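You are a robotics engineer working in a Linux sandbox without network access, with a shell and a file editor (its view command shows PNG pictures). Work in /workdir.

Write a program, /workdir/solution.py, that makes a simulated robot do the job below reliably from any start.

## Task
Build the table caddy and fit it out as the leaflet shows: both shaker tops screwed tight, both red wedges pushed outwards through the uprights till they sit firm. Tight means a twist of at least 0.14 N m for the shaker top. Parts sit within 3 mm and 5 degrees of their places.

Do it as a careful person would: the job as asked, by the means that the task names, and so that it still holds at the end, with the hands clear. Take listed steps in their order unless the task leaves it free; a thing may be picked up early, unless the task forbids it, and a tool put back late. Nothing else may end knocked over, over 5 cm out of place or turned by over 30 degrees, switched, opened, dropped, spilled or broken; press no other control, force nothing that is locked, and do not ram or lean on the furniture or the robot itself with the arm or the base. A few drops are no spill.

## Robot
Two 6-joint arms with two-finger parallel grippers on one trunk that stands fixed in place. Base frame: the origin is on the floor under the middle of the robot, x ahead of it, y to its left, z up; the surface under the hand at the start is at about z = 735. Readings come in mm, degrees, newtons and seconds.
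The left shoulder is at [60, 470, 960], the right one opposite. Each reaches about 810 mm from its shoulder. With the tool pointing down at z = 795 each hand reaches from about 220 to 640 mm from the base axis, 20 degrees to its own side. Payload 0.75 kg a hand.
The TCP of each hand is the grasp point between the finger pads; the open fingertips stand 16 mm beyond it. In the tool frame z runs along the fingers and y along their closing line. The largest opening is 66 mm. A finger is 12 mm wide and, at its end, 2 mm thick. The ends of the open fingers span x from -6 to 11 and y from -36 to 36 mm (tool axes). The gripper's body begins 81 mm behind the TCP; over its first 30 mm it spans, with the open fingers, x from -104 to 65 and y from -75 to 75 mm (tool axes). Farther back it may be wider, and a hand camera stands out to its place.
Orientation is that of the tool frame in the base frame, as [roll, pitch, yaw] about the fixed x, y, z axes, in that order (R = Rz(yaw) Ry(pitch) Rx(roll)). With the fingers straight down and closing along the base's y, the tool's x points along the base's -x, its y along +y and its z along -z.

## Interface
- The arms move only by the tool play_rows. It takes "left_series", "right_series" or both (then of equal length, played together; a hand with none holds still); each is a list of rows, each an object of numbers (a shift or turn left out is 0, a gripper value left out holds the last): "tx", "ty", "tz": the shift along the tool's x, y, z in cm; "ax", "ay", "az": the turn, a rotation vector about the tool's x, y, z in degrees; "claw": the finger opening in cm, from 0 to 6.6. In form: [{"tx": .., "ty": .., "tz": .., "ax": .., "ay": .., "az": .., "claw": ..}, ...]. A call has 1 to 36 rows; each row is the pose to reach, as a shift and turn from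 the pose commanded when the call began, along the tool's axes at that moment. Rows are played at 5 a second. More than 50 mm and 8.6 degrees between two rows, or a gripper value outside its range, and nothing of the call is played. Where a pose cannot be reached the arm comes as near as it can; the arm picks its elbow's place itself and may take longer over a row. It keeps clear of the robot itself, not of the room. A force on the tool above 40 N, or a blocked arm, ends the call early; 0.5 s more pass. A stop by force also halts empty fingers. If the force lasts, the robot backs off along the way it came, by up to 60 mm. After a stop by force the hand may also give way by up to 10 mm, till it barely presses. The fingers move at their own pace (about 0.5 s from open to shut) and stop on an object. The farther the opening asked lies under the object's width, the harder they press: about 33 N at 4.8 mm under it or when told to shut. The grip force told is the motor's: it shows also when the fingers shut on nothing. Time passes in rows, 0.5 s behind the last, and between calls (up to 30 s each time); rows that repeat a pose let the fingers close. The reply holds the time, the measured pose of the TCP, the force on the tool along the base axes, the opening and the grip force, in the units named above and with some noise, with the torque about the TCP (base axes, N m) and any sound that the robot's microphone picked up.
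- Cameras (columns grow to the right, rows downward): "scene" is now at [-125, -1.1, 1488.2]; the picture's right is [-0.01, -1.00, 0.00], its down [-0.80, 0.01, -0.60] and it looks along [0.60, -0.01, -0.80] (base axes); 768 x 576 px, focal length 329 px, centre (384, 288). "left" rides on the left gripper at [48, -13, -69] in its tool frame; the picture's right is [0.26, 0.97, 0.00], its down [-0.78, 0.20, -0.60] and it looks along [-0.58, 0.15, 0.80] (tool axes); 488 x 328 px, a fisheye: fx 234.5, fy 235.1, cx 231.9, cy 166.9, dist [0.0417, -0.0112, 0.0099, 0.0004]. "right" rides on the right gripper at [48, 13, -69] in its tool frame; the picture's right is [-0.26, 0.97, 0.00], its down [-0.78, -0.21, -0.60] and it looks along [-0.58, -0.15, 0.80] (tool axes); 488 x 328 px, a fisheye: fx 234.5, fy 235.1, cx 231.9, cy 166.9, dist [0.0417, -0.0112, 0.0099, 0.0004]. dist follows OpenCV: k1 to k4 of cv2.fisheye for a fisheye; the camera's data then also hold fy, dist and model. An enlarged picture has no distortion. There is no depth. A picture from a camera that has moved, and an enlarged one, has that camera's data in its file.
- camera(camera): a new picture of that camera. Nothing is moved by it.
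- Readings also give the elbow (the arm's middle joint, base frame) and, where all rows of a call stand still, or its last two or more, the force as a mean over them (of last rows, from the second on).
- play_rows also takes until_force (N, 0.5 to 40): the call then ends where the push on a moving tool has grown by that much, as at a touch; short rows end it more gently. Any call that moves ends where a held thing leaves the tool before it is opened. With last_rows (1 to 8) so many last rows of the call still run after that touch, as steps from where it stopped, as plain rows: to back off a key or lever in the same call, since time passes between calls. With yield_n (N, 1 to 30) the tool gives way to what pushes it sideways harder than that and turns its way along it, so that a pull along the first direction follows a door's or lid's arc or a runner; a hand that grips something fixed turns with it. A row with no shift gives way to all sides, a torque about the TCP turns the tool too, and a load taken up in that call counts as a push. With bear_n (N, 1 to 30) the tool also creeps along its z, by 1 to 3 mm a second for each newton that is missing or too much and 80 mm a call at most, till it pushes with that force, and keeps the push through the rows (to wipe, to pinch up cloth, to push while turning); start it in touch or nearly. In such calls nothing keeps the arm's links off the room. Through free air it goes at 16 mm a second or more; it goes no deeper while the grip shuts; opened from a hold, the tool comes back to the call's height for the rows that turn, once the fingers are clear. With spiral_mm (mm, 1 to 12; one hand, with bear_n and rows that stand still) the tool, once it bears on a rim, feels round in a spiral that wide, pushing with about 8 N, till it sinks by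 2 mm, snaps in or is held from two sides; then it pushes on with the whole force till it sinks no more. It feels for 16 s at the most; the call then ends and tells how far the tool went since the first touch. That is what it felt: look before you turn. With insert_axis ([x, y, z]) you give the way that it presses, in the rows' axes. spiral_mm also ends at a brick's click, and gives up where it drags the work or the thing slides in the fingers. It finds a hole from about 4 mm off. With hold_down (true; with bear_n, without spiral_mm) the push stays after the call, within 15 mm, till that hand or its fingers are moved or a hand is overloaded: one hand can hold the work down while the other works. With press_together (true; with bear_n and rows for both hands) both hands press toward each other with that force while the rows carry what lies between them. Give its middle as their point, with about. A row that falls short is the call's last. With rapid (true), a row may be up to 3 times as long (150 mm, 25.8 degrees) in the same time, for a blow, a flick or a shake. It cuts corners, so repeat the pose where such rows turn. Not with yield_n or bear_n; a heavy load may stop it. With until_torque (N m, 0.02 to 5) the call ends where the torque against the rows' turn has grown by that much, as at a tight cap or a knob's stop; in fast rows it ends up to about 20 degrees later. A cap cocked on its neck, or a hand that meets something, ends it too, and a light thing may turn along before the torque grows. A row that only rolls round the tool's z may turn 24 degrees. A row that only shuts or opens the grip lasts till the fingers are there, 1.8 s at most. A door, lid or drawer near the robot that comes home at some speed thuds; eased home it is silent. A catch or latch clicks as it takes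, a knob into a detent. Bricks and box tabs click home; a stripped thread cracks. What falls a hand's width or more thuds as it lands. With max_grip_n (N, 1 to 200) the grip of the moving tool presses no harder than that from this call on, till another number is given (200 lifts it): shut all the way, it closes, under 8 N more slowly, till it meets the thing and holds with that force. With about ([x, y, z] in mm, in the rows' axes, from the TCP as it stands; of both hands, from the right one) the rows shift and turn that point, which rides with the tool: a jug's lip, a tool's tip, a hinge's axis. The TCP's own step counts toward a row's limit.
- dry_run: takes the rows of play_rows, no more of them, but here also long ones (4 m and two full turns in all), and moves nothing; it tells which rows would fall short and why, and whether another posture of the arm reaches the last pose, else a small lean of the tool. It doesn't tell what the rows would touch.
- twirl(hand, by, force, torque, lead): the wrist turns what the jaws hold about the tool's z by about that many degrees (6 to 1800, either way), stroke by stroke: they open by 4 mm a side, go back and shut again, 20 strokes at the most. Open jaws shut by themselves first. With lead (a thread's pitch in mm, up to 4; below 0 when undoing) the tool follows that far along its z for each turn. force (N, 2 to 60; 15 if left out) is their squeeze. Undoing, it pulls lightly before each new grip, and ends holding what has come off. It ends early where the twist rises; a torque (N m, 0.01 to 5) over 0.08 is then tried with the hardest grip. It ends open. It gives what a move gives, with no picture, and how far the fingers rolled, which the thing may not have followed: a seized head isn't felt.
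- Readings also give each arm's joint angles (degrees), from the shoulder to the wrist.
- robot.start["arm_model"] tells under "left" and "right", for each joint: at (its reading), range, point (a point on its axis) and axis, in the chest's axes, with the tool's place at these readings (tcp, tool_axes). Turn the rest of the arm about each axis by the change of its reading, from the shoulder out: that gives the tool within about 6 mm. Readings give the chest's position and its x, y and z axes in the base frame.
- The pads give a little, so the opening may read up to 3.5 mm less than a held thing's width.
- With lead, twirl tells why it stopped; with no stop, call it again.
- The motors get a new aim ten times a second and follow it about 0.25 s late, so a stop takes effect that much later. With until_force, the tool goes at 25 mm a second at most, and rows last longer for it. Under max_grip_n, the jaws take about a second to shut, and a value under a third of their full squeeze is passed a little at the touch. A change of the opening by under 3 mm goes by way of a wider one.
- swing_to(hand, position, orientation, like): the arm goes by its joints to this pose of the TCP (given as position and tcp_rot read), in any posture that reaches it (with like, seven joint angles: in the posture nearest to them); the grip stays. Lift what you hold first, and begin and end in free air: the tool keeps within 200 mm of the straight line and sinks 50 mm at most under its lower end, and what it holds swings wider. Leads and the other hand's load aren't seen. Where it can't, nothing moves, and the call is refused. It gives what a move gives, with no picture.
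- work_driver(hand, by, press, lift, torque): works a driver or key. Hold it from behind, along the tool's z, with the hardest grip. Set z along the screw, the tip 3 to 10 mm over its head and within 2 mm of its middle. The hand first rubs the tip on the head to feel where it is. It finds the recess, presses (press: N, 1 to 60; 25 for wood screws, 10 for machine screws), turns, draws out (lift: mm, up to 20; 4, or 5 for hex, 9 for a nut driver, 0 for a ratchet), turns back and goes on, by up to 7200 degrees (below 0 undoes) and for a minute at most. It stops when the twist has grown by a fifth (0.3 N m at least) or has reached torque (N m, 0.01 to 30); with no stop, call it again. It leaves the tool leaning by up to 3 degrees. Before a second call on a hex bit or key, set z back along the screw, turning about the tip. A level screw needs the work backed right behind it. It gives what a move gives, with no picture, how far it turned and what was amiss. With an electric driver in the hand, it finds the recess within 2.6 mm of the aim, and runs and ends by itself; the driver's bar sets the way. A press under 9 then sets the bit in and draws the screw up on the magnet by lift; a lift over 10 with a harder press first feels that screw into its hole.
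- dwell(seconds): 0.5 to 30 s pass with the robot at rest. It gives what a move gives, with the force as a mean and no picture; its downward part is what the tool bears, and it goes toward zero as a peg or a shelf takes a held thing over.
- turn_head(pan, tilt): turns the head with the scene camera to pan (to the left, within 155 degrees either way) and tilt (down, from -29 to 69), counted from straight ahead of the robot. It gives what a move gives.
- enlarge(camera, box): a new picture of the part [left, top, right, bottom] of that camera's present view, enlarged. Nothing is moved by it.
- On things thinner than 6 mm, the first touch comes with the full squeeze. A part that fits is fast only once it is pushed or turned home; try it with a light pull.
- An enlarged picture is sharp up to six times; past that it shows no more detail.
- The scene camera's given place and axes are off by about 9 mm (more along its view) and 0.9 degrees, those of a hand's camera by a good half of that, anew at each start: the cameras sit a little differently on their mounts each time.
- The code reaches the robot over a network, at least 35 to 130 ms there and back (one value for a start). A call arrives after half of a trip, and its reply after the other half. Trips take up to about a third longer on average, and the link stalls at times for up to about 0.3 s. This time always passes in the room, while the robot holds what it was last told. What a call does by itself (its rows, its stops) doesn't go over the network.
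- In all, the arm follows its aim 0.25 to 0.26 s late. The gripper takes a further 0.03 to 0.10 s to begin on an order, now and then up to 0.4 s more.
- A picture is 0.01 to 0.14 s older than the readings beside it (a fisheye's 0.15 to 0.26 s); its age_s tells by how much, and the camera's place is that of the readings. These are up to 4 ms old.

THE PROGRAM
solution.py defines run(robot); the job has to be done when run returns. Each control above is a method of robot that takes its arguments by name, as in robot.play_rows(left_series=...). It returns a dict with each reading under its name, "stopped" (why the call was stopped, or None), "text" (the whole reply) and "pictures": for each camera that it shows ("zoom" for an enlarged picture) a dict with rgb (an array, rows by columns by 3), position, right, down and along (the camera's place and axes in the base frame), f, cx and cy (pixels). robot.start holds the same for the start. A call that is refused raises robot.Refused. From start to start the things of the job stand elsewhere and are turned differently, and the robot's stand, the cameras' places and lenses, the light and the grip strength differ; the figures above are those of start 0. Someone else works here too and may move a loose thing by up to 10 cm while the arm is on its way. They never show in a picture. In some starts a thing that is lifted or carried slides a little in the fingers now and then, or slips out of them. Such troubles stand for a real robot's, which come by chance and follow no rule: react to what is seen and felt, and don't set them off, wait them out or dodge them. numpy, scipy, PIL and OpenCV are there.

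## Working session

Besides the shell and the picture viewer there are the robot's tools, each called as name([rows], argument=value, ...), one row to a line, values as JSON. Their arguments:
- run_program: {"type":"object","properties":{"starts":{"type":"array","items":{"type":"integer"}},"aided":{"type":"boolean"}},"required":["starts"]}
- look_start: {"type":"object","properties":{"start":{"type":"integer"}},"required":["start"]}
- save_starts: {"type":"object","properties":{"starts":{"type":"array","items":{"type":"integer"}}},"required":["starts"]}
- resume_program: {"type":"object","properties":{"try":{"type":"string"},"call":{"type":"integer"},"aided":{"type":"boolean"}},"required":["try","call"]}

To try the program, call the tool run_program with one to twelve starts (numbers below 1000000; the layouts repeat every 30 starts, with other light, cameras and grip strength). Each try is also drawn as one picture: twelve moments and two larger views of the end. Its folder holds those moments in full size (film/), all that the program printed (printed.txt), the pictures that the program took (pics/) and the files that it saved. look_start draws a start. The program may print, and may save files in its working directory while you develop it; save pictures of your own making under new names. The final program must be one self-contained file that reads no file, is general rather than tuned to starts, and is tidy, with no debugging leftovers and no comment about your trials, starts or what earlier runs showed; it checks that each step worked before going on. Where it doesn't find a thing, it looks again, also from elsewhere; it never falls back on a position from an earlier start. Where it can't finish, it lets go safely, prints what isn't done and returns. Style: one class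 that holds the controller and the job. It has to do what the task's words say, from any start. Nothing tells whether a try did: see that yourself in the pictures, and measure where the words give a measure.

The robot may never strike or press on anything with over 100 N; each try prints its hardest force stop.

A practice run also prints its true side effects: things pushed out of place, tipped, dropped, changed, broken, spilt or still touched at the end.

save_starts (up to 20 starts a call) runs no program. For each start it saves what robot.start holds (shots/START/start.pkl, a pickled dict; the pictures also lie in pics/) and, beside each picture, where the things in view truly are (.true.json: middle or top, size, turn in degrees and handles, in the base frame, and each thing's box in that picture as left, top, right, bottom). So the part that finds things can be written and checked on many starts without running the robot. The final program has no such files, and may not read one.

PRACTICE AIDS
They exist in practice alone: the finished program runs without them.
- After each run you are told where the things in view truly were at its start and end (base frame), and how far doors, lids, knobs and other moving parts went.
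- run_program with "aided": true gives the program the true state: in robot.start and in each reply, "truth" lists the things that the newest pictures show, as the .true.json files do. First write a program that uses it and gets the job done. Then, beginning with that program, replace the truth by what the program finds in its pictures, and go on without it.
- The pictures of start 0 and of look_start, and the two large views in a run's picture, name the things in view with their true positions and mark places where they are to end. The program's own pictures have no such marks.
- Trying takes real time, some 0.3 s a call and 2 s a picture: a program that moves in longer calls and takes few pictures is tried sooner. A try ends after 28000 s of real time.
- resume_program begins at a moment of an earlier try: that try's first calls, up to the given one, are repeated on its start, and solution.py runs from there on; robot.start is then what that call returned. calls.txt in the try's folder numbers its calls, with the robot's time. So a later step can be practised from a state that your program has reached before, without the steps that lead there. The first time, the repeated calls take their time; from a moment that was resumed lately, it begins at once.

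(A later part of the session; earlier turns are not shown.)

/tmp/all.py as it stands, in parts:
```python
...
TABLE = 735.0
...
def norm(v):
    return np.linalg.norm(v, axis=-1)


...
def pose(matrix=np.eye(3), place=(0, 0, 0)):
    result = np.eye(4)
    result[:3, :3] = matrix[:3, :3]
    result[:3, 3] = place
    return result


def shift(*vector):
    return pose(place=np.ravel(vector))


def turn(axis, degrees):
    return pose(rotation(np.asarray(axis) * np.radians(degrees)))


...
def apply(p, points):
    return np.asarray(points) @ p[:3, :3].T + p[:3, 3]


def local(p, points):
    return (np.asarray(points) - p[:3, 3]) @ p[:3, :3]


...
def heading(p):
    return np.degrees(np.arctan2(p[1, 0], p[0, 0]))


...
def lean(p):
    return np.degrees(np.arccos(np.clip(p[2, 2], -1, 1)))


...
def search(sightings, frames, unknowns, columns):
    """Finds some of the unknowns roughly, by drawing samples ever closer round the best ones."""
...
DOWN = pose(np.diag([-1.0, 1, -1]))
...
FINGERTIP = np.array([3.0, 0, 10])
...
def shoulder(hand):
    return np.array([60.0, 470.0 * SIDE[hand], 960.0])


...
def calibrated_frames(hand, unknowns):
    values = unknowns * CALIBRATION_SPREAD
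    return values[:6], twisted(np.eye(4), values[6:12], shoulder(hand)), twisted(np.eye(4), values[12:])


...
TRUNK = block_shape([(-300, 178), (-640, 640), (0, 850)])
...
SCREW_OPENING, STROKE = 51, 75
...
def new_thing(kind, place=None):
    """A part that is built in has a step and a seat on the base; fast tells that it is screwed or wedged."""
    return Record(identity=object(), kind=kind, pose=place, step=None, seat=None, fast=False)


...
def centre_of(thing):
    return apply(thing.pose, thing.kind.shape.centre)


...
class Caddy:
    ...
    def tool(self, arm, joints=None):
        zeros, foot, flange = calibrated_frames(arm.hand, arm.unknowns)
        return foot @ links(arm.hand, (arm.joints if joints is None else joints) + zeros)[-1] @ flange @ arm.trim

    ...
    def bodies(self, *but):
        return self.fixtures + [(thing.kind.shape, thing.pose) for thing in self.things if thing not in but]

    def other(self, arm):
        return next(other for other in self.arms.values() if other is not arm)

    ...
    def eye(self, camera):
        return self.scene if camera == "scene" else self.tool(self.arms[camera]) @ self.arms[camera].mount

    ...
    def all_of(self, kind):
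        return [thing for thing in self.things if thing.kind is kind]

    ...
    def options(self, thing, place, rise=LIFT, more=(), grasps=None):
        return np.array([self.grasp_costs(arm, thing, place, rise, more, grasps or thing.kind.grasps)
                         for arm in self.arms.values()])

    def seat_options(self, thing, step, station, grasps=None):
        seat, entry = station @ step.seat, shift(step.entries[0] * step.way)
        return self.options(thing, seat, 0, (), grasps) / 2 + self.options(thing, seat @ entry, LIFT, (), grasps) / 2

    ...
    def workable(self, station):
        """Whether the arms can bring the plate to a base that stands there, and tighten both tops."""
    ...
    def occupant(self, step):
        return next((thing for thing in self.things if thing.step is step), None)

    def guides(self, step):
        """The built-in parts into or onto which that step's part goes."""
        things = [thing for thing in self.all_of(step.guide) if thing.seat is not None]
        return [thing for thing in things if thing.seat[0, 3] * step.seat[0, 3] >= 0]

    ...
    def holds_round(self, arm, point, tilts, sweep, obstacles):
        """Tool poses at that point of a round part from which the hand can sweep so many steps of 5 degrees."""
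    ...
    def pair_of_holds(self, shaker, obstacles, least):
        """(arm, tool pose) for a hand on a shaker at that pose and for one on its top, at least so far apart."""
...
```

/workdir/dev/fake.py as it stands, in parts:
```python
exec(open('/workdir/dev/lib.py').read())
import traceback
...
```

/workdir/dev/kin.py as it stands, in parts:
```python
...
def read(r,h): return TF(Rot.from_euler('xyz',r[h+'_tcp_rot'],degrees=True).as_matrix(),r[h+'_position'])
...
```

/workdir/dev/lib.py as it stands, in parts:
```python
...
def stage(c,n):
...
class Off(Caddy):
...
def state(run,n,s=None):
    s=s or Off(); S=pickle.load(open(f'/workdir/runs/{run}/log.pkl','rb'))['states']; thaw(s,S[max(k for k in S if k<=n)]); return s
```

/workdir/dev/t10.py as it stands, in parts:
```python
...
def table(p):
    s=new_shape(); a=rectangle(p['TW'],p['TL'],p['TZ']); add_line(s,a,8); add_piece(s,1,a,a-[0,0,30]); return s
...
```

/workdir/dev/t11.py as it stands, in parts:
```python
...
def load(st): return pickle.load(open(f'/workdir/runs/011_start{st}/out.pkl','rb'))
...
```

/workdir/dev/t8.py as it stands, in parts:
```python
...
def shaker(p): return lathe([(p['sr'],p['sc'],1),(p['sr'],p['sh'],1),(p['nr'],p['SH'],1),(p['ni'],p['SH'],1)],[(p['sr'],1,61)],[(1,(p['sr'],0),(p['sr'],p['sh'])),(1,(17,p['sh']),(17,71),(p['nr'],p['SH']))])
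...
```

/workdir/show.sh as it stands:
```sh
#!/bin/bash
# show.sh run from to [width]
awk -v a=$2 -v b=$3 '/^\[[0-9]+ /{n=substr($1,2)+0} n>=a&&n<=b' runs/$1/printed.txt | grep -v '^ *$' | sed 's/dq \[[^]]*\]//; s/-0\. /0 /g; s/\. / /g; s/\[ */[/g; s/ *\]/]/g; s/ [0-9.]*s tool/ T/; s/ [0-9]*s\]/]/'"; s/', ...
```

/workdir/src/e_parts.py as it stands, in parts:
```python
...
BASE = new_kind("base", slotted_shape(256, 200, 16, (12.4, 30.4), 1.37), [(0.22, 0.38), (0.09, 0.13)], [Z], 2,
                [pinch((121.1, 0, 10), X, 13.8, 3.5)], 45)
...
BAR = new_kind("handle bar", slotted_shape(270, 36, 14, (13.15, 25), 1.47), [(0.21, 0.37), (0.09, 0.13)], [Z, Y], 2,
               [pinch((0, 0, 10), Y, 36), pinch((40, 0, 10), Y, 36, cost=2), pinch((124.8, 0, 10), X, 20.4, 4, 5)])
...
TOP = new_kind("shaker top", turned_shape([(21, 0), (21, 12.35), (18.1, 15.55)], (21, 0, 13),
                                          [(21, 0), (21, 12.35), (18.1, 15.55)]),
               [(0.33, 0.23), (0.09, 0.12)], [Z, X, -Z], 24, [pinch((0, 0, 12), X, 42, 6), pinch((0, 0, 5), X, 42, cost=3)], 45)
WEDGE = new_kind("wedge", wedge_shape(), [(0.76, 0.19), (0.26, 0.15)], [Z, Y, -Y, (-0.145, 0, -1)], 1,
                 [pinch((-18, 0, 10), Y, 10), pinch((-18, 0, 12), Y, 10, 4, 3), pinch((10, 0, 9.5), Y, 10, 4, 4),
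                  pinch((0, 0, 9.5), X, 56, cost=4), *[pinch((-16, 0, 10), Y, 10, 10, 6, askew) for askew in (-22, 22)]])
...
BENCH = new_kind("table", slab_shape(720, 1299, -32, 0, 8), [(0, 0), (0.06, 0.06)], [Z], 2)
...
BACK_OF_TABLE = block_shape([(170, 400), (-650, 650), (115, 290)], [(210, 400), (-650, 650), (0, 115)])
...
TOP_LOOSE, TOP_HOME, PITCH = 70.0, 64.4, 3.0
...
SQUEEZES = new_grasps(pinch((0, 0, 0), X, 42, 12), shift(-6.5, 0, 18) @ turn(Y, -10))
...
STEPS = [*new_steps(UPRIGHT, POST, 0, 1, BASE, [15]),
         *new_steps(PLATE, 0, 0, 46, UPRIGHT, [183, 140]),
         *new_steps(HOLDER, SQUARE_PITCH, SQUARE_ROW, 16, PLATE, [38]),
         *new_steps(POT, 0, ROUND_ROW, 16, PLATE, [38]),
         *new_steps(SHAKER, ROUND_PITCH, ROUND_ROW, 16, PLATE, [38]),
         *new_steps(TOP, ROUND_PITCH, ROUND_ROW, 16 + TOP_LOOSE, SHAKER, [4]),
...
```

```bash
cd /workdir && ls runs | tr '\n' ' '; echo; for r in 031_start8 031_start2; do echo == $r; n=$(grep -m1 '>> install left upright' runs/$r/printed.txt | sed 's/\[\([0-9]*\) .*/\1/'); ./show.sh $r $n $((n+60)) 200 | grep -v "measure \[s s s\]\|measure \[sss\]" | head -42; done
```

```text
002_start1 004_start1 005_start4 006_start4 007_start4 008_start10 008_start2 008_start9 009_start9 010_start9 011_start0 011_start14 011_start18 011_start2 011_start27 011_start7 012_start0 012_start7 013_start7 014_start0 014_start7 014_start9 015_start7 016_start7 017_start7 018_start7 019_start7 020_start7 021_start7 022_start0 023_start0 024_start0 025_start0 026_start4 027_start0 028_start0 029_start1 029_start15 029_start18 029_start2 029_start3 029_start9 030_start2 030_start9 031_start11 031_start14 031_start2 031_start20 031_start22 031_start24 031_start3 031_start4 031_start5 031_start7 031_start8 031_start9 
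== 031_start8
[153] measure [sr] m0.96 n474 s1.1 T [0.3 -0.2 0.3 0 0.1 0] | base m0.96 n428 [-0.7 -0.3 0 0 0 0.4]
[153] >> install left upright
[156] >> pick upright
[159] measure [sr] m0.90 n323 s2.6 T [1 0.1 0.9 0 -0.1 0.1] | upright m0.90 n323 [-0.9 0.1 1 -0.1 -0.1 -0.4]
[161] drive r 6 contact err [0.1 -0.6 0.2 0.2 -0.1 -0.3] F [-4.0, -2.7, 1.6] T [-0.06, 0.0, -0.12] w 29.4
[162] grip 0 w 11.1 F 27.9
[165] measure [sr] m0.85 n264 s1.2 T [-0.2 -0.3 -0.1 0 0 0] | upright m0.85 n264 [1.5 0.6 -0.9 0.2 0.1 0.8]
[168] measure [sr] m0.91 n267 s4.5 T [-0.1 0.1 -0.1 0 0 0] | upright m0.84 n153 [-18.2 -0.3 -2.3 -0.2 3.8 -3.3] | base m1.00 n113 [0.1 0 0 0 0 0]
[168] >> fit_in right left upright
[174] measure [sr] m0.91 n253 s0.5 T [0 0 0 0 0 0.] | upright m0.85 n150 [1.6 0.2 -0.7 0 -0.7 -0.1] | base m1.00 n103 [0 0 0 0 0 0.]
[179] drive r 6 contact err [0.1 0.2 4.7 0.1 -0.1 0.3] F [-2.0, -2.9, 4.0] T [-0.14, 0.21, -0.13] w 11.1
[181] measure [sr] m0.91 n200 s0.4 T [0 -0.1 0 0 0 0] | upright m0.80 n90 [-1.9 0 0.7 0.1 0.7 -0.2] | base m1.00 n109 [0.1 0.1 0 0 0 0]
[182] drive r 7 contact err [-0.6 2.7 13 0.2 -0.8 0.7] F [-0.6, 0.5, 8.4] T [-0.25, 0.15, -0.14] w 11.1
[182] >> rub right
[183] drive r 14 contact err [-1 1.9 6 0.3 -0.3 0.3] F [3.0, 10.9, 0.5] T [-0.08, 0.09, -0.1] w 11.1
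[184] drive r 7 contact err [-0.4 2.8 12.9 0.5 -1.1 0.7] F [-0.9, 0.0, 8.0] T [-0.18, 0.15, -0.12] w 11.1
[184] >> rub right
[185] drive r 14 contact err [-0.4 1 6 0.1 -0.4 0.4] F [3.2, 11.8, 0.2] T [-0.1, 0.05, -0.12] w 11.1
[187] measure [sr] m0.91 n198 s0.5 T [0 0.1 0.1 0 0 0] | upright m0.81 n91 [-1.2 -0.4 -0.4 -0.2 0.7 0.1] | base m1.00 n107 [0 0 0 0 0 -0.]
[188] drive r 7 contact err [-0.9 3 12.4 0.2 -1 1] F [-1.1, -1.4, 7.8] T [-0.13, 0.12, -0.04] w 11.1
[188] >> rub right
[189] drive r 14 contact err [-0.9 1.5 6 0.4 -0.4 0.3] F [3.3, 11.3, 2.7] T [-0.09, 0.21, -0.1] w 11.1
[190] drive r 7 contact err [-0.3 2.7 12.5 0.6 -1.2 0.6] F [-1.1, 1.9, 8.0] T [-0.2, 0.15, -0.12] w 11.1
[190] >> rub right
[191] drive r 14 contact err [-0.7 1.6 6 0.1 -0.4 0.2] F [2.9, 11.9, 1.4] T [-0.13, 0.11, -0.11] w 11.1
[193] measure [sr] m0.92 n251 s0.6 T [0.1 0.1 0.1 0 0 0] | upright m0.87 n150 [-3.5 -1.3 0.4 -0.5 1.3 0] | base m1.00 n100 [0 0 0 0 0 -0.]
[194] drive r 7 contact err [-0.4 3.6 12.6 0.1 -1 0.8] F [-0.9, 1.3, 8.7] T [-0.18, 0.07, -0.12] w 11.1
[194] >> rub right
[195] drive r 14 contact err [-0.1 1.6 6 0 -0.2 0.2] F [2.4, 9.0, 0.1] T [-0.17, -0.02, -0.09] w 11.1
[196] drive r 7 contact err [0.3 2.7 12.3 0.4 -1.4 0.6] F [-0.4, 3.8, 9.0] T [-0.19, 0.09, -0.13] w 11.1
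[196] >> rub right
[197] drive r 14 contact err [-0.6 2.2 6.2 0.2 -0.3 0.3] F [2.7, 11.6, 0.4] T [-0.08, 0.02, -0.13] w 11.1
[199] measure [sr] m0.92 n185 s1.1 T [-0.1 0 -0.1 0 0 0] | upright m0.84 n89 [-8.5 -1 1.1 -0.4 3.1 0.4] | base m1.00 n95 [0 0 0 0 0 0.]
[199] >> release right
[200] grip 29.6 w 29.1 F 0.0
[203] measure [sr] m0.51 n252 s4.0 T [0 -0.5 -0.2 0 0 0] | upright m0.27 n171 [1.2 7.1 0.9 -0.1 0.1 0.4] | base m1.00 n80 [-0.1 0 0 0 0 0]
[203] measure [sr] m0.61 n190 s2.5 T [0 -0.1 -0.1 0 0 0] | upright m0.33 n109 [2.6 9.9 5 0.4 0.5 0] | base m1.00 n80 [0 0 0 0 0 0.]
left upright: the left upright does not sit right
[203] >> recover
[203] !! the left upright does not sit right []
[204] TRUTH base [405 7 735.] -80
[204] SEEN
== 031_start2
[121] measure [sl] m0.96 n463 s0.6 T [0.1 0 0.2 0 0 0] | base m0.96 n463 [1.4 -0.6 0 0 0 0.8]
[121] >> install left upright
[124] >> pick upright
[128] measure [sr] m0.92 n328 s2.8 T [1.2 0.4 0.9 0 -0.1 0.1] | upright m0.92 n328 [-1.1 0.4 1.4 -0.1 -0.2 -0.5]
[134] drive r 6 contact err [0 0 -1.5 -0.2 0.3 0] F [-4.4, -3.4, 2.7] T [-0.06, 0.02, -0.15] w 29.8
[135] grip 0 w 10.9 F 32.9
[138] measure [sr] m0.88 n248 s3.7 T [0.3 0.5 0.3 0 0 0.2] | upright m0.88 n248 [-4.5 1.5 5 0 0.4 -1]
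[141] measure [sr] m0.90 n210 s0.5 T [-0.1 0 -0.1 0 0 0] | upright m0.75 n84 [-2.7 -0.3 0 -0.1 0.9 -0.2] | base m1.00 n126 [0.1 0.1 0 0 0 0]
[141] measure [sr] m0.90 n210 s0.4 T [-0.1 0 -0.1 0 0 0] | upright m0.75 n84 [-2.7 -0.3 0 -0.1 0.9 -0.2] | base m1.00 n126 [0.1 0.1 0 0 0 0]
[141] measure [sr] m0.95 n211 s1.0 T [-0.1 0 -0.1 0 0 0] | upright m0.88 n85 [-2.2 -0.2 -7.4 -0.1 0.6 -0.2] | base m1.00 n126 [0.1 0.1 0 0 0 0]
[141] >> fit_in right left upright
[147] measure [sr] m0.95 n209 s0.3 T [0.1 0 0.1 0 0 0] | upright m0.87 n85 [0.3 0.1 0.1 0 0 0.1] | base m1.00 n124 [0 0 0 0 0 -0.]
[153] drive r 6 contact err [-0.9 2.3 6.6 -0.3 -0.7 0.8] F [1.7, 3.3, 7.2] T [-0.26, 0.09, -0.11] w 10.9
[153] >> rub right
[154] drive r 14 contact err [-0.4 1.8 6.1 0.4 -0.4 0] F [3.2, 11.7, 1.8] T [-0.1, 0.15, -0.15] w 10.9
[155] drive r 5 contact err [-0.7 3.3 6.6 0.2 -0.9 0.6] F [0.3, 2.7, 7.1] T [-0.02, -0.02, 0.04] w 10.9
[155] >> rub right
[156] drive r 14 contact err [1 0.9 5.9 0.6 -0.4 0.1] F [2.9, 11.0, 1.3] T [-0.07, 0.16, -0.15] w 10.9
[158] measure [sr] m0.93 n202 s0.7 T [0 -0.2 0 0 0 0] | upright m0.84 n86 [-0.9 -0.9 0.3 -0.3 0.7 0] | base m1.00 n116 [0.1 0.1 0 0 0 0]
[162] measure [sr] m0.95 n266 s0.5 T [-0.1 0.1 -0.1 0 0 0] | upright m0.92 n148 [0 0.2 0 0.1 0 -0.4] | base m1.00 n117 [0 -0.1 0 0 0 0]
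[167] drive r 6 contact err [-1.5 2.4 6.8 -0.1 -0.7 0.6] F [-0.8, 1.0, 4.7] T [-0.27, 0.18, -0.12] w 10.9
[167] >> rub right
[168] drive r 14 contact err [-0.3 2.4 6 0.8 -0.3 -0.1] F [3.3, 11.8, 1.5] T [-0.04, 0.13, -0.1] w 10.9
[169] drive r 5 contact err [-1.2 3.8 6.5 0.5 -1 0.6] F [-1.9, -1.9, 6.0] T [0.02, -0.07, 0.07] w 10.9
[169] >> rub right
[170] drive r 14 contact err [0.4 1.2 6.4 0.5 -0.4 0.1] F [3.3, 12.1, 1.4] T [-0.06, 0.07, -0.12] w 10.9
[172] measure [sr] m0.96 n263 s0.2 T [0 0 0 0 0 0.] | upright m0.93 n149 [-1.5 -0.4 0 -0.2 0.6 0] | base m1.00 n114 [0 0 0 0 0 0.]
[175] measure [sr] m0.95 n198 s0.2 T [0 -0.1 0 0 0 0] | upright m0.89 n86 [0.1 0 -0.1 0 -0.1 0.1] | base m1.00 n112 [0 0 0 0 0 0.]
[178] drive r 7 contact err [-0.3 3.2 6.4 -0.3 -1.2 1] F [0.6, 8.0, 8.0] T [-0.3, 0.08, -0.11] w 10.9
[178] >> rub right
[179] drive r 14 contact err [-0.2 1.9 6.5 0.3 -0.5 0.4] F [3.2, 11.9, 1.1] T [-0.16, 0.18, -0.14] w 10.9
[180] drive r 5 contact err [-1.1 2.3 6.5 0.3 -1.1 0.8] F [0.6, 6.7, 7.1] T [-0.2, 0.06, -0.15] w 10.9
[180] >> rub right
[181] drive r 14 contact err [0.8 1.2 6.5 0.2 -0.4 -0.1] F [1.8, 9.1, -0.6] T [-0.14, -0.01, -0.09] w 10.9
```

```bash
cd /workdir && export OMP_NUM_THREADS=1 && cat > /tmp/a.py <<'E'
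exec(open('/workdir/dev/lib.py').read())
import re
for run in sorted(glob.glob('runs/029*')+glob.glob('runs/03*')):
    txt=open(run+'/printed.txt').read()
    for m in list(re.finditer(r'\[(\d+) \d+s\] >> fit_in (\w+) (\w+) upright',txt))[:3]:
        n=int(m[1])
        try: s=state(run[5:],n)
        except Exception as e: print(run,e); break
        a=s.arms[m[2]]; T=s.tool(a); u=a.load.pose
        rest=txt[m.end():]; rest=rest[:rest.index('>> release')] if '>> release' in rest else rest
        cam=local(u,s.eye(a.hand)[:3,3])
        print(run[5:],n,m[2],'arm',m[3],'w',a.plan.width,'pinch z %.0f'%local(u,apply(T,FINGERTIP))[2],'toolz',T[:3,2],'cam',cam.round(),'j',np.degrees(a.joints).round(),'rubs',rest.count('>> rub'),'n',re.findall(r'upright m(\S+) n(\d+)',rest)[:1])
E
python3 /tmp/a.py
```

```text
029_start1 234 right arm left w 11.6 pinch z 151 toolz [ 0.77 -0.   -0.64] cam [-13.  28. 226.] j [  73.   63.   22.  -50.   80. -103.] rubs 0 n [('0.92', '82')]
029_start1 273 right arm right w 11.6 pinch z 152 toolz [ 0.17  0.   -0.99] cam [ 14.  53. 213.] j [ 48.  24.  80. -10.  70.  52.] rubs 0 n [('0.81', '263')]
029_start15 131 right arm left w 11.6 pinch z 150 toolz [ 0.75  0.16 -0.64] cam [-15.  27. 240.] j [  74.   55.   39.  -46.   67. -107.] rubs 1 n [('0.90', '95')]
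029_start15 167 right arm right w 11.6 pinch z 155 toolz [ 0.   -0.01 -1.  ] cam [ 16.  51. 234.] j [  46.   37.   58.    1.   86. -147.] rubs 0 n [('0.87', '297')]
029_start18 209 right arm left w 11.6 pinch z 152 toolz [ 0.49  0.09 -0.87] cam [-12.  -4. 242.] j [  67.   58.   23.  -25.   83. -123.] rubs 0 n [('0.66', '62')]
029_start18 295 right arm right w 11.6 pinch z 177 toolz [ 0.16  0.02 -0.99] cam [ 14.  60. 245.] j [45. 27. 71. -6. 77. 35.] rubs 0 n [('0.86', '319')]
029_start2 155 right arm left w 11.6 pinch z 151 toolz [ 0.47  0.18 -0.86] cam [ 10.   1. 237.] j [  66.   54.   30.  -18.   76. -131.] rubs 0 n [('0.61', '76')]
029_start2 193 right arm left w 11.6 pinch z 153 toolz [ 0.47  0.16 -0.87] cam [  8.   1. 239.] j [  66.   55.   28.  -18.   78. -132.] rubs 0 n [('0.56', '74')]
031_start11 130 right arm left w 34.0 pinch z 129 toolz [ 0.    0.64 -0.77] cam [-85.  11. 163.] j [ 52.  51.  45.  27.  53. -46.] rubs 1 n [('0.91', '332')]
031_start11 166 right arm right w 11.6 pinch z 182 toolz [ 0.35 -0.   -0.94] cam [ 12.  70. 242.] j [ 53.  21.  80. -19.  66.  60.] rubs 0 n [('0.79', '294')]
031_start14 214 right arm left w 11.6 pinch z 150 toolz [ 0.65 -0.01 -0.76] cam [ 17.  88. 184.] j [ 68.  56.  31. -35.  82.  74.] rubs 0 n [('0.88', '165')]
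031_start14 249 right arm right w 11.6 pinch z 181 toolz [ 0.16 -0.01 -0.99] cam [ 18.  59. 255.] j [46. 19. 82. -4. 75. 51.] rubs 0 n [('0.86', '283')]
031_start2 141 right arm left w 11.6 pinch z 151 toolz [ 0.75  0.18 -0.64] cam [  6.  81. 164.] j [ 71.  53.  42. -44.  65.  72.] rubs 8 n [('0.87', '85')]
031_start2 236 right arm left w 11.6 pinch z 153 toolz [ 0.75  0.18 -0.63] cam [  6.  83. 163.] j [ 71.  53.  42. -44.  65.  73.] rubs 8 n [('0.91', '156')]
031_start20 150 right arm left w 11.6 pinch z 153 toolz [ 0.77 -0.01 -0.64] cam [  6.  89. 166.] j [ 70.  57.  35. -47.  74.  76.] rubs 10 n [('0.91', '163')]
031_start20 246 right arm left w 34.0 pinch z 151 toolz [-0.    0.52 -0.86] cam [-94.   9. 178.] j [ 50.  47.  44.  24.  63. -44.] rubs 1 n [('0.90', '359')]
031_start22 178 right arm left w 11.6 pinch z 151 toolz [ 0.64  0.12 -0.76] cam [ 14.  86. 184.] j [ 71.  54.  34. -37.  72.  70.] rubs 1 n [('0.86', '202')]
031_start22 218 right arm right w 11.6 pinch z 180 toolz [ 0.17  0.04 -0.98] cam [ 13.  58. 252.] j [47. 26. 71. -7. 75. 41.] rubs 0 n [('0.91', '317')]
031_start24 174 right arm left w 34.0 pinch z 170 toolz [ 0.11  0.49 -0.86] cam [-88.  17. 221.] j [ 53.  46.  43.  11.  65. -29.] rubs 0 n [('0.93', '341')]
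031_start24 207 right arm right w 11.6 pinch z 181 toolz [-0.17  0.03 -0.98] cam [ 16.  65. 260.] j [  43.   25.   72.    4.   90. -126.] rubs 0 n [('0.82', '348')]
031_start3 283 right arm left w 34.0 pinch z 170 toolz [ 0.1   0.5  -0.86] cam [-89.  18. 222.] j [ 51.  44.  47.  17.  62. -29.] rubs 1 n [('0.93', '367')]
031_start3 324 right arm right w 11.6 pinch z 177 toolz [-0.16  0.04 -0.99] cam [ 18.  67. 257.] j [  41.   23.   76.   10.   85. -126.] rubs 0 n [('0.82', '341')]
031_start4 149 right arm left w 11.6 pinch z 149 toolz [ 0.76  0.03 -0.64] cam [  6.  90. 167.] j [ 70.  55.  37. -45.  76.  76.] rubs 8 n [('0.92', '159')]
031_start4 251 right arm left w 11.6 pinch z 152 toolz [ 0.77  0.02 -0.64] cam [  6.  88. 170.] j [ 70.  56.  35. -45.  78.  76.] rubs 8 n [('0.91', '158')]
031_start4 360 right arm left w 11.6 pinch z 153 toolz [ 0.77  0.01 -0.63] cam [  6.  89. 170.] j [ 71.  56.  36. -46.  78.  77.] rubs 14 n [('0.89', '158')]
031_start5 169 right arm left w 34.0 pinch z 133 toolz [ 0.08  0.5  -0.86] cam [-75.  19. 182.] j [ 51.  54.  35.  16.  65. -32.] rubs 1 n [('0.92', '360')]
031_start5 208 right arm right w 11.6 pinch z 182 toolz [ 0.34 -0.04 -0.94] cam [ 19.  65. 243.] j [ 51.  19.  84. -18.  68.  67.] rubs 0 n [('0.86', '263')]
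031_start7 166 right arm left w 11.6 pinch z 150 toolz [ 0.58  0.26 -0.77] cam [  6.  87. 183.] j [ 73.  50.  43. -37.  60.  58.] rubs 0 n [('0.92', '223')]
031_start7 201 right arm right w 11.6 pinch z 181 toolz [ 0.16  0.07 -0.98] cam [  9.  66. 253.] j [49. 32. 62. -9. 74. 28.] rubs 0 n [('0.92', '339')]
031_start8 168 right arm left w 11.6 pinch z 154 toolz [ 0.76  0.12 -0.64] cam [  6.  83. 168.] j [ 73.  56.  36. -47.  70.  76.] rubs 6 n [('0.85', '150')]
031_start8 253 right arm left w 11.6 pinch z 153 toolz [ 0.76  0.12 -0.64] cam [  6.  83. 168.] j [ 73.  56.  35. -46.  70.  74.] rubs 6 n [('0.83', '90')]
031_start9 138 right arm left w 11.6 pinch z 150 toolz [ 0.64  0.02 -0.77] cam [  6.  82. 179.] j [ 68.  56.  30. -36.  78.  68.] rubs 0 n [('0.89', '143')]
031_start9 178 right arm right w 11.6 pinch z 182 toolz [-0.17 -0.01 -0.98] cam [  6.  57. 248.] j [  41.   31.   62.    8.   95. -142.] rubs 0 n [('0.90', '356')]<string>:16: DeprecationWarning: Pickle, copy, and deepcopy support will be removed from itertools in Python 3.14.
```

```bash
cd /workdir && export OMP_NUM_THREADS=1 && cat > dev/feas.py <<'E'
exec(open('/workdir/dev/lib.py').read())
c=stage(Off(),0)
c.table.pose=shift(560,0,TABLE); c.fixtures=[(TRUNK,np.eye(4)),(BACK_OF_TABLE,c.table.pose)]
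def row(x,y,h):
    st=shift(x,y,TABLE)@turn(Z,h); c.base.pose=st; c.things=[c.base]; out=[]
    for step in STEPS:
        t=new_thing(step.kind,shift(0,0,0)); o=c.seat_options(t,step,st).min((1,2))
        out.append(step.kind.name.split()[-1][:2]+('%s%.0f'%('LR'[o.argmin()],o.min()) if np.isfinite(o.min()) else 'XXX'))
        t.pose=st@step.seat@shift(0,0,-5.6*(step.kind is TOP)); c.things.append(t); t.step=step; t.seat=step.seat
        if step.kind is TOP:
            sh,=c.guides(step); obs=c.bodies(t,sh)
            ok=[l for l in (18,15,12,9) if c.pair_of_holds(sh.pose,obs,l)][:1]
            out.append('T%s'%(ok[0] if ok else 'XXX'))
            m=max(c.holds_round(a,sh.pose[:3,3]+(TOP_HOME+14)*Z,range(-30,31,10),STROKE//5,obs).merits.max(initial=-99) for a in c.arms.values())
            out.append('r%.0f'%m)
        if step.kind is WEDGE:
            o=c.options(t,t.pose.copy(),0,grasps=SQUEEZES).min(); out.append('q%.0f'%o)
    return ' '.join('%-5s'%o for o in out)
for a in eval(sys.argv[1]):
    t0=time.time(); print('%-16s'%(a,),row(*a),'%.0f'%(time.time()-t0),flush=True)
E
python3 dev/feas.py "itertools.product((385,405,425),(-45,-15,15),(-100,-90))" > /tmp/f1.txt & python3 dev/feas.py "itertools.product((385,405,425),(-25,5,35),(-80,-70))" > /tmp/f2.txt; wait; cat /tmp/f1.txt /tmp/f2.txt | tr -s ' '
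```

```text
(385, -45, -100) upL0 upR0 plR0 hoR0 hoR0 poL0 shL0 shR0 toL0 T18 r11 toR0 TXXX r11 baR0 weL1 q1 weR0 q0 3
(385, -45, -90) upL0 upR0 plR0 hoR1 hoR0 poR0 shR0 shR0 toL0 T18 r11 toR0 T18 r11 baR0 weL1 q1 weR0 q0 2
(385, -15, -100) upL0 upR0 plR1 hoR1 hoR0 poL0 shL0 shL0 toL0 T18 r11 toR0 TXXX r11 baR0 weL1 q0 weR0 q0 2
(385, -15, -90) upL0 upR0 plR1 hoL1 hoR1 poL0 shL0 shR0 toL0 T18 r11 toR0 T18 r11 baR0 weL1 q0 weR0 q0 2
(385, 15, -100) upL0 upR0 plL0 hoL1 hoR0 poL0 shL0 shL0 toL0 T18 r11 toL0 TXXX r11 baL0 weL0 q0 weR0 q0 2
(385, 15, -90) upL0 upR0 plL1 hoL1 hoR1 poL0 shL0 shL0 toL0 T18 r11 toR0 T18 r11 baL0 weL0 q0 weR1 q0 2
(405, -45, -100) upL0 upR0 plR0 hoR1 hoR0 poR0 shL0 shR0 toL0 T18 r11 toR0 T18 r11 baR0 weL1 q1 weR0 q0 3
(405, -45, -90) upL0 upR0 plR0 hoR1 hoR0 poR0 shR0 shR0 toL0 T18 r11 toR0 T18 r11 baR0 weL1 q1 weR0 q0 3
(405, -15, -100) upL0 upR0 plR1 hoR1 hoR0 poL0 shL0 shR0 toL0 T18 r11 toR0 T18 r11 baR0 weL1 q0 weR0 q0 3
(405, -15, -90) upL0 upR0 plR1 hoR1 hoR1 poL0 shL0 shR0 toL0 T18 r11 toR0 T18 r11 baL0 weL1 q0 weR0 q0 3
(405, 15, -100) upL0 upR0 plL1 hoL1 hoR1 poL0 shL0 shL0 toL0 T18 r11 toR0 T15 r11 baL0 weL0 q0 weR1 q0 3
(405, 15, -90) upL0 upR0 plL1 hoL1 hoL1 poL0 shL0 shL0 toL0 T18 r11 toR0 T18 r11 baL0 weL0 q0 weR1 q0 4
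(425, -45, -100) upL0 upR0 plR1 hoR1 hoR0 poR0 shL0 shR0 toL0 T18 r11 toR0 T15 r11 baR0 weL1 q1 weR0 q0 3
(425, -45, -90) upL0 upR0 plR0 hoR1 hoR1 poR0 shL0 shR0 toL0 T18 r11 toR0 T15 r11 baR0 weL1 q1 weR0 q0 3
(425, -15, -100) upL0 upR0 plR2 hoR1 hoR1 poL0 shL0 shR0 toL0 T18 r11 toR0 T18 r11 baR0 weL1 q1 weR0 q0 4
(425, -15, -90) upL0 upR0 plR1 hoR1 hoR1 poR0 shL0 shR0 toL0 T18 r11 toR0 T18 r11 baR0 weL1 q1 weR1 q0 3
(425, 15, -100) upL0 upR0 plL1 hoR1 hoR1 poL0 shL0 shL0 toL0 T18 r11 toR0 T18 r11 baL0 weL1 q0 weR1 q1 4
(425, 15, -90) upL0 upR0 plL1 hoL1 hoL1 poL0 shL0 shR0 toL0 T18 r11 toR0 T18 r11 baL0 weL1 q0 weR1 q1 3
(385, -25, -80) upL0 upR0 plR0 hoL1 hoR1 poL0 shR0 shR0 toL0 TXXX r11 toR0 T18 r11 baR0 weL1 q0 weR0 q0 3
(385, -25, -70) upL0 upR0 plR0 hoL0 hoR1 poR0 shR0 shR0 toL0 TXXX r11 toR0 T18 r11 baR0 weL1 q0 weR0 q0 2
(385, 5, -80) upL0 upR0 plL1 hoL0 hoR1 poL0 shL0 shR0 toL0 TXXX r11 toR0 T18 r11 baL0 weL0 q0 weR1 q0 3
(385, 5, -70) upL0 upR0 plR1 hoL0 hoL1 poL0 shL0 shR0 toL0 TXXX r11 toR0 T18 r11 baL0 weL0 q0 weR1 q0 4
(385, 35, -80) upL0 upR0 plL0 hoL0 hoL1 poL0 shL0 shL0 toL0 TXXX r11 toR0 T18 r11 baL0 weL0 q0 weR1 q0 2
(385, 35, -70) upL0 upR0 plL1 hoL0 hoL0 poL0 shL0 shR0 toL0 TXXX r11 toR0 T18 r11 baL0 weL0 q0 weR1 q0 3
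(405, -25, -80) upL0 upR0 plR0 hoL1 hoR1 poR0 shL0 shR0 toL0 T15 r11 toR0 T18 r11 baL0 weL1 q1 weR0 q0 3
(405, -25, -70) upL0 upR0 plR0 hoL0 hoL1 poR0 shR0 shR0 toL0 TXXX r11 toR0 T18 r11 baR0 weL1 q1 weR1 q0 3
(405, 5, -80) upL0 upR0 plR1 hoL0 hoL1 poL0 shL0 shR0 toL0 T15 r11 toR0 T18 r11 baL0 weL0 q0 weR1 q0 6
(405, 5, -70) upL0 upR0 plR1 hoL0 hoL1 poL0 shL0 shR0 toL0 TXXX r11 toR0 T18 r11 baL0 weL0 q0 weR1 q0 5
(405, 35, -80) upL0 upR0 plL1 hoL0 hoL1 poL0 shL0 shL0 toL0 T18 r11 toR0 T18 r11 baL0 weL0 q0 weR1 q1 4
(405, 35, -70) upL0 upR0 plL1 hoL0 hoL1 poL0 shL0 shR0 toL0 TXXX r11 toR0 T18 r11 baL0 weL0 q0 weR1 q1 3
(425, -25, -80) upL0 upR0 plR1 hoR1 hoL1 poR0 shL0 shR0 toL0 T18 r11 toR0 T18 r11 baR0 weL1 q1 weR1 q0 3
(425, -25, -70) upL0 upR0 plR1 hoL1 hoL1 poR0 shR0 shR0 toL0 T18 r10 toR0 T18 r11 baL1 weL1 q1 weR1 q0 3
(425, 5, -80) upL0 upR0 plR1 hoL1 hoL1 poL0 shL0 shR0 toL0 T18 r11 toR0 T18 r11 baL0 weL1 q0 weR1 q0 3
(425, 5, -70) upL0 upR0 plR1 hoL0 hoL1 poR0 shL0 shR0 toL0 T18 r11 toR0 T18 r11 baL0 weL1 q0 weR1 q0 4
(425, 35, -80) upL0 upR0 plL1 hoL0 hoL1 poL0 shL0 shR0 toL0 T18 r11 toR0 T18 r11 baL0 weL0 q0 weR1 q1 4
(425, 35, -70) upL0 upR0 plL1 hoL0 hoL1 poL0 shL0 shR0 toL0 T9 r11 toR0 T18 r11 baL0 weL0 q0 weL2 q1 3
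```

```bash
cd /workdir && export OMP_NUM_THREADS=1 && grep -n '!!\|>> install' runs/031_start5/printed.txt | cut -c1-150 | head -20; cat > /tmp/a.py <<'E'
exec(open('/workdir/dev/lib.py').read())
import re,warnings; warnings.simplefilter('ignore')
for run in ('031_start5','031_start3','031_start24'):
    txt=open('runs/'+run+'/printed.txt').read()
    n=int(re.search(r'\[(\d+) \d+s\] !! there is no place',txt)[1]); s=state(run,n)
    print(run,n,'base',s.base.pose[:3,3],heading(s.base.pose),'table',s.table.pose[:3,3])
    for t in s.things: print('  ',t.kind.name,t.step and t.step.name,centre_of(t).round(),round(heading(t.pose)),end=';')
    st=next(x for x in STEPS if not s.occupant(x)); print(st.name)
    for t in s.all_of(st.kind):
        if not t.step:
            p=s.options(t,t.pose); q=s.seat_options(t,st,s.base.pose)
            print('picks',p.min((1,2)),np.isfinite(p).any(2).sum(1),'sets',q.min((1,2)),np.isfinite(q).any(2).sum(1))
E
python3 /tmp/a.py
```

```text
100:[102 194s] !! the handle bar is not where it was ['make_room', 'set_aside', 'pick', 'take_hold', 'reach']
114:[108 200s] !! LOST handle bar
158:[150 264s] >> install left upright
192:[190 313s] >> install right upright
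224:[224 350s] >> install pierced plate
264:[275 418s] >> install left holder
296:[322 475s] >> install right holder
310:[325 475s] !! there is no place to set the holder down ['choose', 'set_aside']
318:[333 492s] >> install right holder
332:[336 492s] !! there is no place to set the holder down ['choose', 'set_aside']
340:[342 492s] >> install right holder
354:[345 492s] !! there is no place to set the holder down ['choose', 'set_aside']
362:[351 492s] >> install right holder
376:[354 492s] !! there is no place to set the holder down ['choose', 'set_aside']
384:[360 492s] >> install right holder
398:[363 492s] !! there is no place to set the holder down ['choose', 'set_aside']
406:[369 492s] >> install right holder
420:[372 492s] !! there is no place to set the holder down ['choose', 'set_aside']
031_start5 325 base [430.98  -8.63 734.96] -98.339269480089 table [667.04 -27.11 735.  ]
   holder left holder [495.  27. 807.] -98;   holder None [388. 413. 791.] -162;   base None [431.  -9. 743.] -98;   rack None [ 633. -278.  744.] -89;   pierced plate pierced plate [431.  -8. 785.] -99;   shaker None [ 536. -426.  772.] 98;   shaker None [ 731. -384.  772.] 132;   toothpick pot None [ 715. -248.  766.] 105;   upright right upright [ 415. -115.  850.] 82;   upright left upright [447.  99. 850.] 81;   shaker top None [ 440. -494.  743.] 153;   shaker top None [ 403. -326.  743.] 168;   wedge None [ 530. -305.  743.] -110;   wedge None [ 642. -517.  743.] 13;   handle bar None [ 577. -628.  742.] -2;right holder
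picks [0.01  inf] [18  0] sets [ inf 0.58] [0 5]
031_start3 439 base [410.39 -41.79 734.99] -102.14579580441466 table [618.43 -99.23 735.  ]
   holder left holder [476. -10. 807.] -102;   holder None [334. 271. 791.] -177;   base None [410. -42. 743.] -102;   rack None [ 578. -350.  744.] -90;   shaker None [ 410. -482.  772.] -161;   shaker None [ 655. -301.  772.] -98;   toothpick pot None [ 492. -282.  766.] 162;   handle bar None [ 428. -686.  742.] -5;   upright right upright [ 388. -147.  850.] -102;   upright left upright [434.  64. 850.] 78;   shaker top None [ 411. -310.  743.] 172;   shaker top None [ 495. -558.  743.] 160;   wedge None [ 478. -370.  743.] 145;   wedge None [ 332. -331.  743.] 41;   pierced plate pierced plate [410. -42. 785.] -102;right holder
picks [0.01  inf] [18  0] sets [ inf 0.13] [0 8]
031_start24 314 base [400.   -42.02 735.13] -101.8544885752022 table [ 604.15 -100.73  735.  ]
   holder None [345. 367. 791.] 40;   holder left holder [465.  -9. 808.] -102;   pierced plate pierced plate [400. -43. 785.] -102;   base None [400. -42. 743.] -102;   rack None [ 563. -351.  744.] -90;   shaker None [ 377. -406.  772.] -23;   shaker None [ 649. -256.  772.] 65;   toothpick pot None [ 643. -472.  766.] -166;   handle bar None [ 413. -638.  742.] -26;   upright right upright [ 378. -148.  850.] -101;   upright left upright [423.  64. 850.] 78;   shaker top None [ 384. -318.  743.] 160;   wedge None [ 541. -538.  743.] 166;   wedge None [ 493. -319.  743.] -95;   shaker top None [ 704. -382.  743.] 47;right holder
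picks [0.01  inf] [18  0] sets [ inf 0.13] [0 8]
```

```bash
cd /workdir && export OMP_NUM_THREADS=1 && grep 'TRUTH base' runs/031_start7/printed.txt | cut -c1-60 | head -12 | tr '\n' ' '; cat > /tmp/a.py <<'E'
exec(open('/workdir/dev/lib.py').read())
import re,warnings; warnings.simplefilter('ignore')
for run in ('031_start7','031_start24'):
    txt=open('runs/'+run+'/printed.txt').read()
    n0=int(re.search(r'\[(\d+) \d+s\] >> install',txt)[1]); s=state(run,n0)
    print('\n',run,n0,'base',s.base.pose[:3,3],heading(s.base.pose),s.workable(s.base.pose),[apply(calibrated_frames(hand, arm.unknowns)[1], shoulder(hand)) for hand, arm in s.arms.items()])
    n=int(re.search(r'\[(\d+) \d+s\] !! the hands can',txt)[1]); s=state(run,n-1)
    print(run,n,'base',s.base.pose[:3,3],heading(s.base.pose),'table',s.table.pose[:3,3])
    top=[t for t in s.all_of(TOP) if t.step and not t.fast][0]; sh,=s.guides(top.step); print(top.step.name,sh.pose[:3,3])
    for t in s.things:
        if not t.step: print('  ',t.kind.name,centre_of(t).round(),end=';')
    for nm,obs in (('all',s.bodies(top,sh)),('built',s.bodies(top,sh,*[t for t in s.things if not t.step and t.kind is not BASE]))):
        obs=obs+[(BENCH.shape,s.table.pose)]
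        for a in s.arms.values():
            h=s.holds_round(a,sh.pose[:3,3]+53*Z,[-70, -65, -60, -55, 50, 55, 60, 65, 70],0,obs); t=s.holds_round(a,sh.pose[:3,3]+76.4*Z,[-40, -30, -20, 20, 30],4,obs)
            print(nm,a.hand,len(h.tools),len(t.tools),sorted({(int(round(np.degrees(np.arctan2(-x[1,2],-x[0,2])))),int(round(180-lean(x))*np.sign(x[2,0]))) for x in h.tools})[:14])
E
python3 /tmp/a.py
```

```text
[114 218s] TRUTH base [371. -25. 735.] -66 [185 315s] TRUTH base [407.  15. 735.] -68 | upright [-107.7 [219 349s] TRUTH base [407.  15. 735.] -68 | upright [-107.7 [268 416s] TRUTH base [407.  15. 735.] -68 | plate [ 0.9 -0. [311 465s] TRUTH base [407.  15. 735.] -68 | holder [-44.6   [352 513s] TRUTH base [407.  14. 735.] -68 | holder [-45.5   [391 571s] TRUTH base [407.  14. 735.] -68 | pot [ -0.9 -55. [433 632s] TRUTH base [407.  15. 735.] -68 | shaker [-66.9 - [467 671s] TRUTH base [407.  15. 735.] -68 | shaker [-66.9 - [495 710s] TRUTH base [407.  15. 735.] -68 | top [-66.5 -55. [567 865s] TRUTH base [407.  15. 735.] -68 | shaker [-65.4 - [568 865s] TRUTH base [407.  15. 735.] -68 | plate [ 0.6 -1. 
 031_start7 151 base [415.92  30.4  734.96] -67.293107135013 False [array([ 52.33, 477.28, 959.61]), array([  89.86, -464.58,  958.01])]
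031_start7 567 base [415.77  30.8  734.98] -67.29012068550269 table [618.39  70.27 735.  ]
left shaker top [338.47  70.7  751.11]
   base [416.  31. 743.];   rack [ 583. -180.  744.];   handle bar [510. 612. 742.];   shaker top [ 679. -374.  743.];   wedge [ 291. -236.  743.];   wedge [ 679. -110.  743.];all left 21 78 [(-180, -55), (-175, -55), (-170, -55), (-165, -55), (-160, -55), (-155, -55), (-150, -55), (-145, -55), (-140, -60), (-140, -55), (-135, -60), (-135, -55), (135, -60), (135, -55)]
all right 2 85 [(-85, -55), (-80, -55)]
built left 21 78 [(-180, -55), (-175, -55), (-170, -55), (-165, -55), (-160, -55), (-155, -55), (-150, -55), (-145, -55), (-140, -60), (-140, -55), (-135, -60), (-135, -55), (135, -60), (135, -55)]
built right 2 85 [(-85, -55), (-80, -55)]

 031_start24 158 base [400.11 -42.06 735.01] -101.80032117902991 True [array([ 51.99, 469.85, 960.18]), array([  50.78, -471.4 ,  959.53])]
031_start24 776 base [400.09 -41.91 735.  ] -101.83827710932798 table [ 604.15 -100.73  735.  ]
right shaker top [333.52 -94.54 751.  ]
   base [400. -42. 743.];   rack [ 563. -351.  744.];   handle bar [ 413. -638.  742.];   wedge [ 541. -538.  743.];   wedge [ 493. -319.  743.];all left 4 59 [(95, -55), (145, -55), (150, -55), (155, -55)]
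all right 9 98 [(-155, -55), (-150, -55), (-145, -55), (-140, -55), (145, -55), (150, -55), (155, -55), (160, -55), (165, -55)]
built left 4 59 [(95, -55), (145, -55), (150, -55), (155, -55)]
built right 9 98 [(-155, -55), (-150, -55), (-145, -55), (-140, -55), (145, -55), (150, -55), (155, -55), (160, -55), (165, -55)]
```

```bash
cd /workdir && export OMP_NUM_THREADS=1 && cat > /tmp/a.py <<'E'
exec(open('/workdir/dev/lib.py').read())
import re,warnings; warnings.simplefilter('ignore')
def desc(x): return (int(round(np.degrees(np.arctan2(-x[1,2],-x[0,2])))),int(round(180-lean(x))*-np.sign(x[2,0])))
def pairs(self,shaker,obstacles,ht,tt,hz=53):
    obstacles=obstacles + [(BENCH.shape, self.table.pose)]; out=[]
    for holder, turner in itertools.permutations(self.arms.values()):
        holds = self.holds_round(holder, shaker[:3, 3] + hz * Z, ht, 0, obstacles)
        turns = self.holds_round(turner, shaker[:3, 3] + (TOP_HOME + 12) * Z, tt, 4, obstacles)
        flat = turns.beads.reshape(-1, 4); best={}
        for tool, beads, merit in zip(holds.tools, holds.beads, holds.merits) if len(flat) else ():
            gaps = (cdist(flat[:, :3], beads[:, :3]) - flat[:, 3:] - beads[:, 3]).reshape(len(turns.tools), -1).min(1)
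            for g,t in zip(gaps,turns.tools):
                if g>5:
                    k=(desc(tool)[1],desc(t)[1]); best[k]=max(best.get(k,(0,)),(round(g),desc(tool)[0],desc(t)[0]))
        print(' holder',holder.hand,' '.join('%d/%d:%d'%(*k,v[0]) for k,v in sorted(best.items())))
print(desc(DOWN@turn(Y,55)), (DOWN@turn(Y,55))[2,0])
for run in ('031_start7','031_start24'):
    txt=open('runs/'+run+'/printed.txt').read()
    n=int(re.search(r'\[(\d+) \d+s\] !! the hands can',txt)[1]); s=state(run,n-1)
    top=[t for t in s.all_of(TOP) if t.step and not t.fast][0]; sh,=s.guides(top.step); print(run,top.step.name,sh.pose[:3,3])
    pairs(s,sh.pose,s.bodies(top,sh),[-70,-65,-60,-55,-50,-45,-40,40,45,50,55,60,65,70],[-50,-40,-30,-20,-10,10,20,30,40,50])
E
time python3 /tmp/a.py
```

```text
(0, -55) 0.8191520442889918
031_start7 left shaker top [338.47  70.7  751.11]
 holder left 
 holder right 
031_start24 right shaker top [333.52 -94.54 751.  ]
 holder left 
 holder right 
real	0m2.529s
user	0m1.958s
sys	0m0.373s
```

```bash
cd /workdir && export OMP_NUM_THREADS=1; cat > /tmp/b.py <<'E'
exec(open('/tmp/a.py').read().split("print(desc(DOWN")[0])
c=stage(Off(),0)
c.table.pose=shift(560,0,TABLE); c.fixtures=[(TRUNK,np.eye(4))]
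for x,y,h in ((370,0,-90),(400,0,-90),(400,10,-80),(425,10,-70),(405,10,-70),(450,10,-70)):
    st=shift(x,y,TABLE)@turn(Z,h); step=STEPS[6]; print(x,y,h,step.name)
    others = [(other.kind.shape, st @ other.seat) for other in STEPS if other.kind not in (BAR, WEDGE) and norm(other.seat[:2, 3] - step.seat[:2, 3]) > 1]
    pairs(c,st@step.seat,others+c.fixtures,[-80,-70,-65,-60,-55,-50,-45,30,35,40,45,50,55,60],[-50,-40,-30,-20,-10,10,20,30,40,50])
E
python3 /tmp/b.py
```

```text
370 0 -90 left shaker
 holder left -60/-30:8 -60/-20:9 -60/20:14 -60/30:18 -55/20:9 -55/30:15 -50/30:12
 holder right 
400 0 -90 left shaker
 holder left -60/-30:8 -60/-20:9 -60/20:14 -60/30:18 -60/40:7 -55/20:9 -55/30:15 -50/30:12 -45/30:6 65/-30:6 65/-20:8 65/30:10 65/40:5
 holder right 
400 10 -80 left shaker
 holder left 
 holder right 
425 10 -70 left shaker
 holder left -60/-30:8 -60/-20:9 -60/20:14 -60/30:18 -60/40:9 -50/30:10 65/-20:6 65/30:10
 holder right 
405 10 -70 left shaker
 holder left 
 holder right 
450 10 -70 left shaker
 holder left -60/-30:6 -60/-20:8 -60/20:11 -60/30:14 -60/40:7 -55/20:7 -55/30:11 -50/30:8 65/-20:6 65/30:10
 holder right 
```

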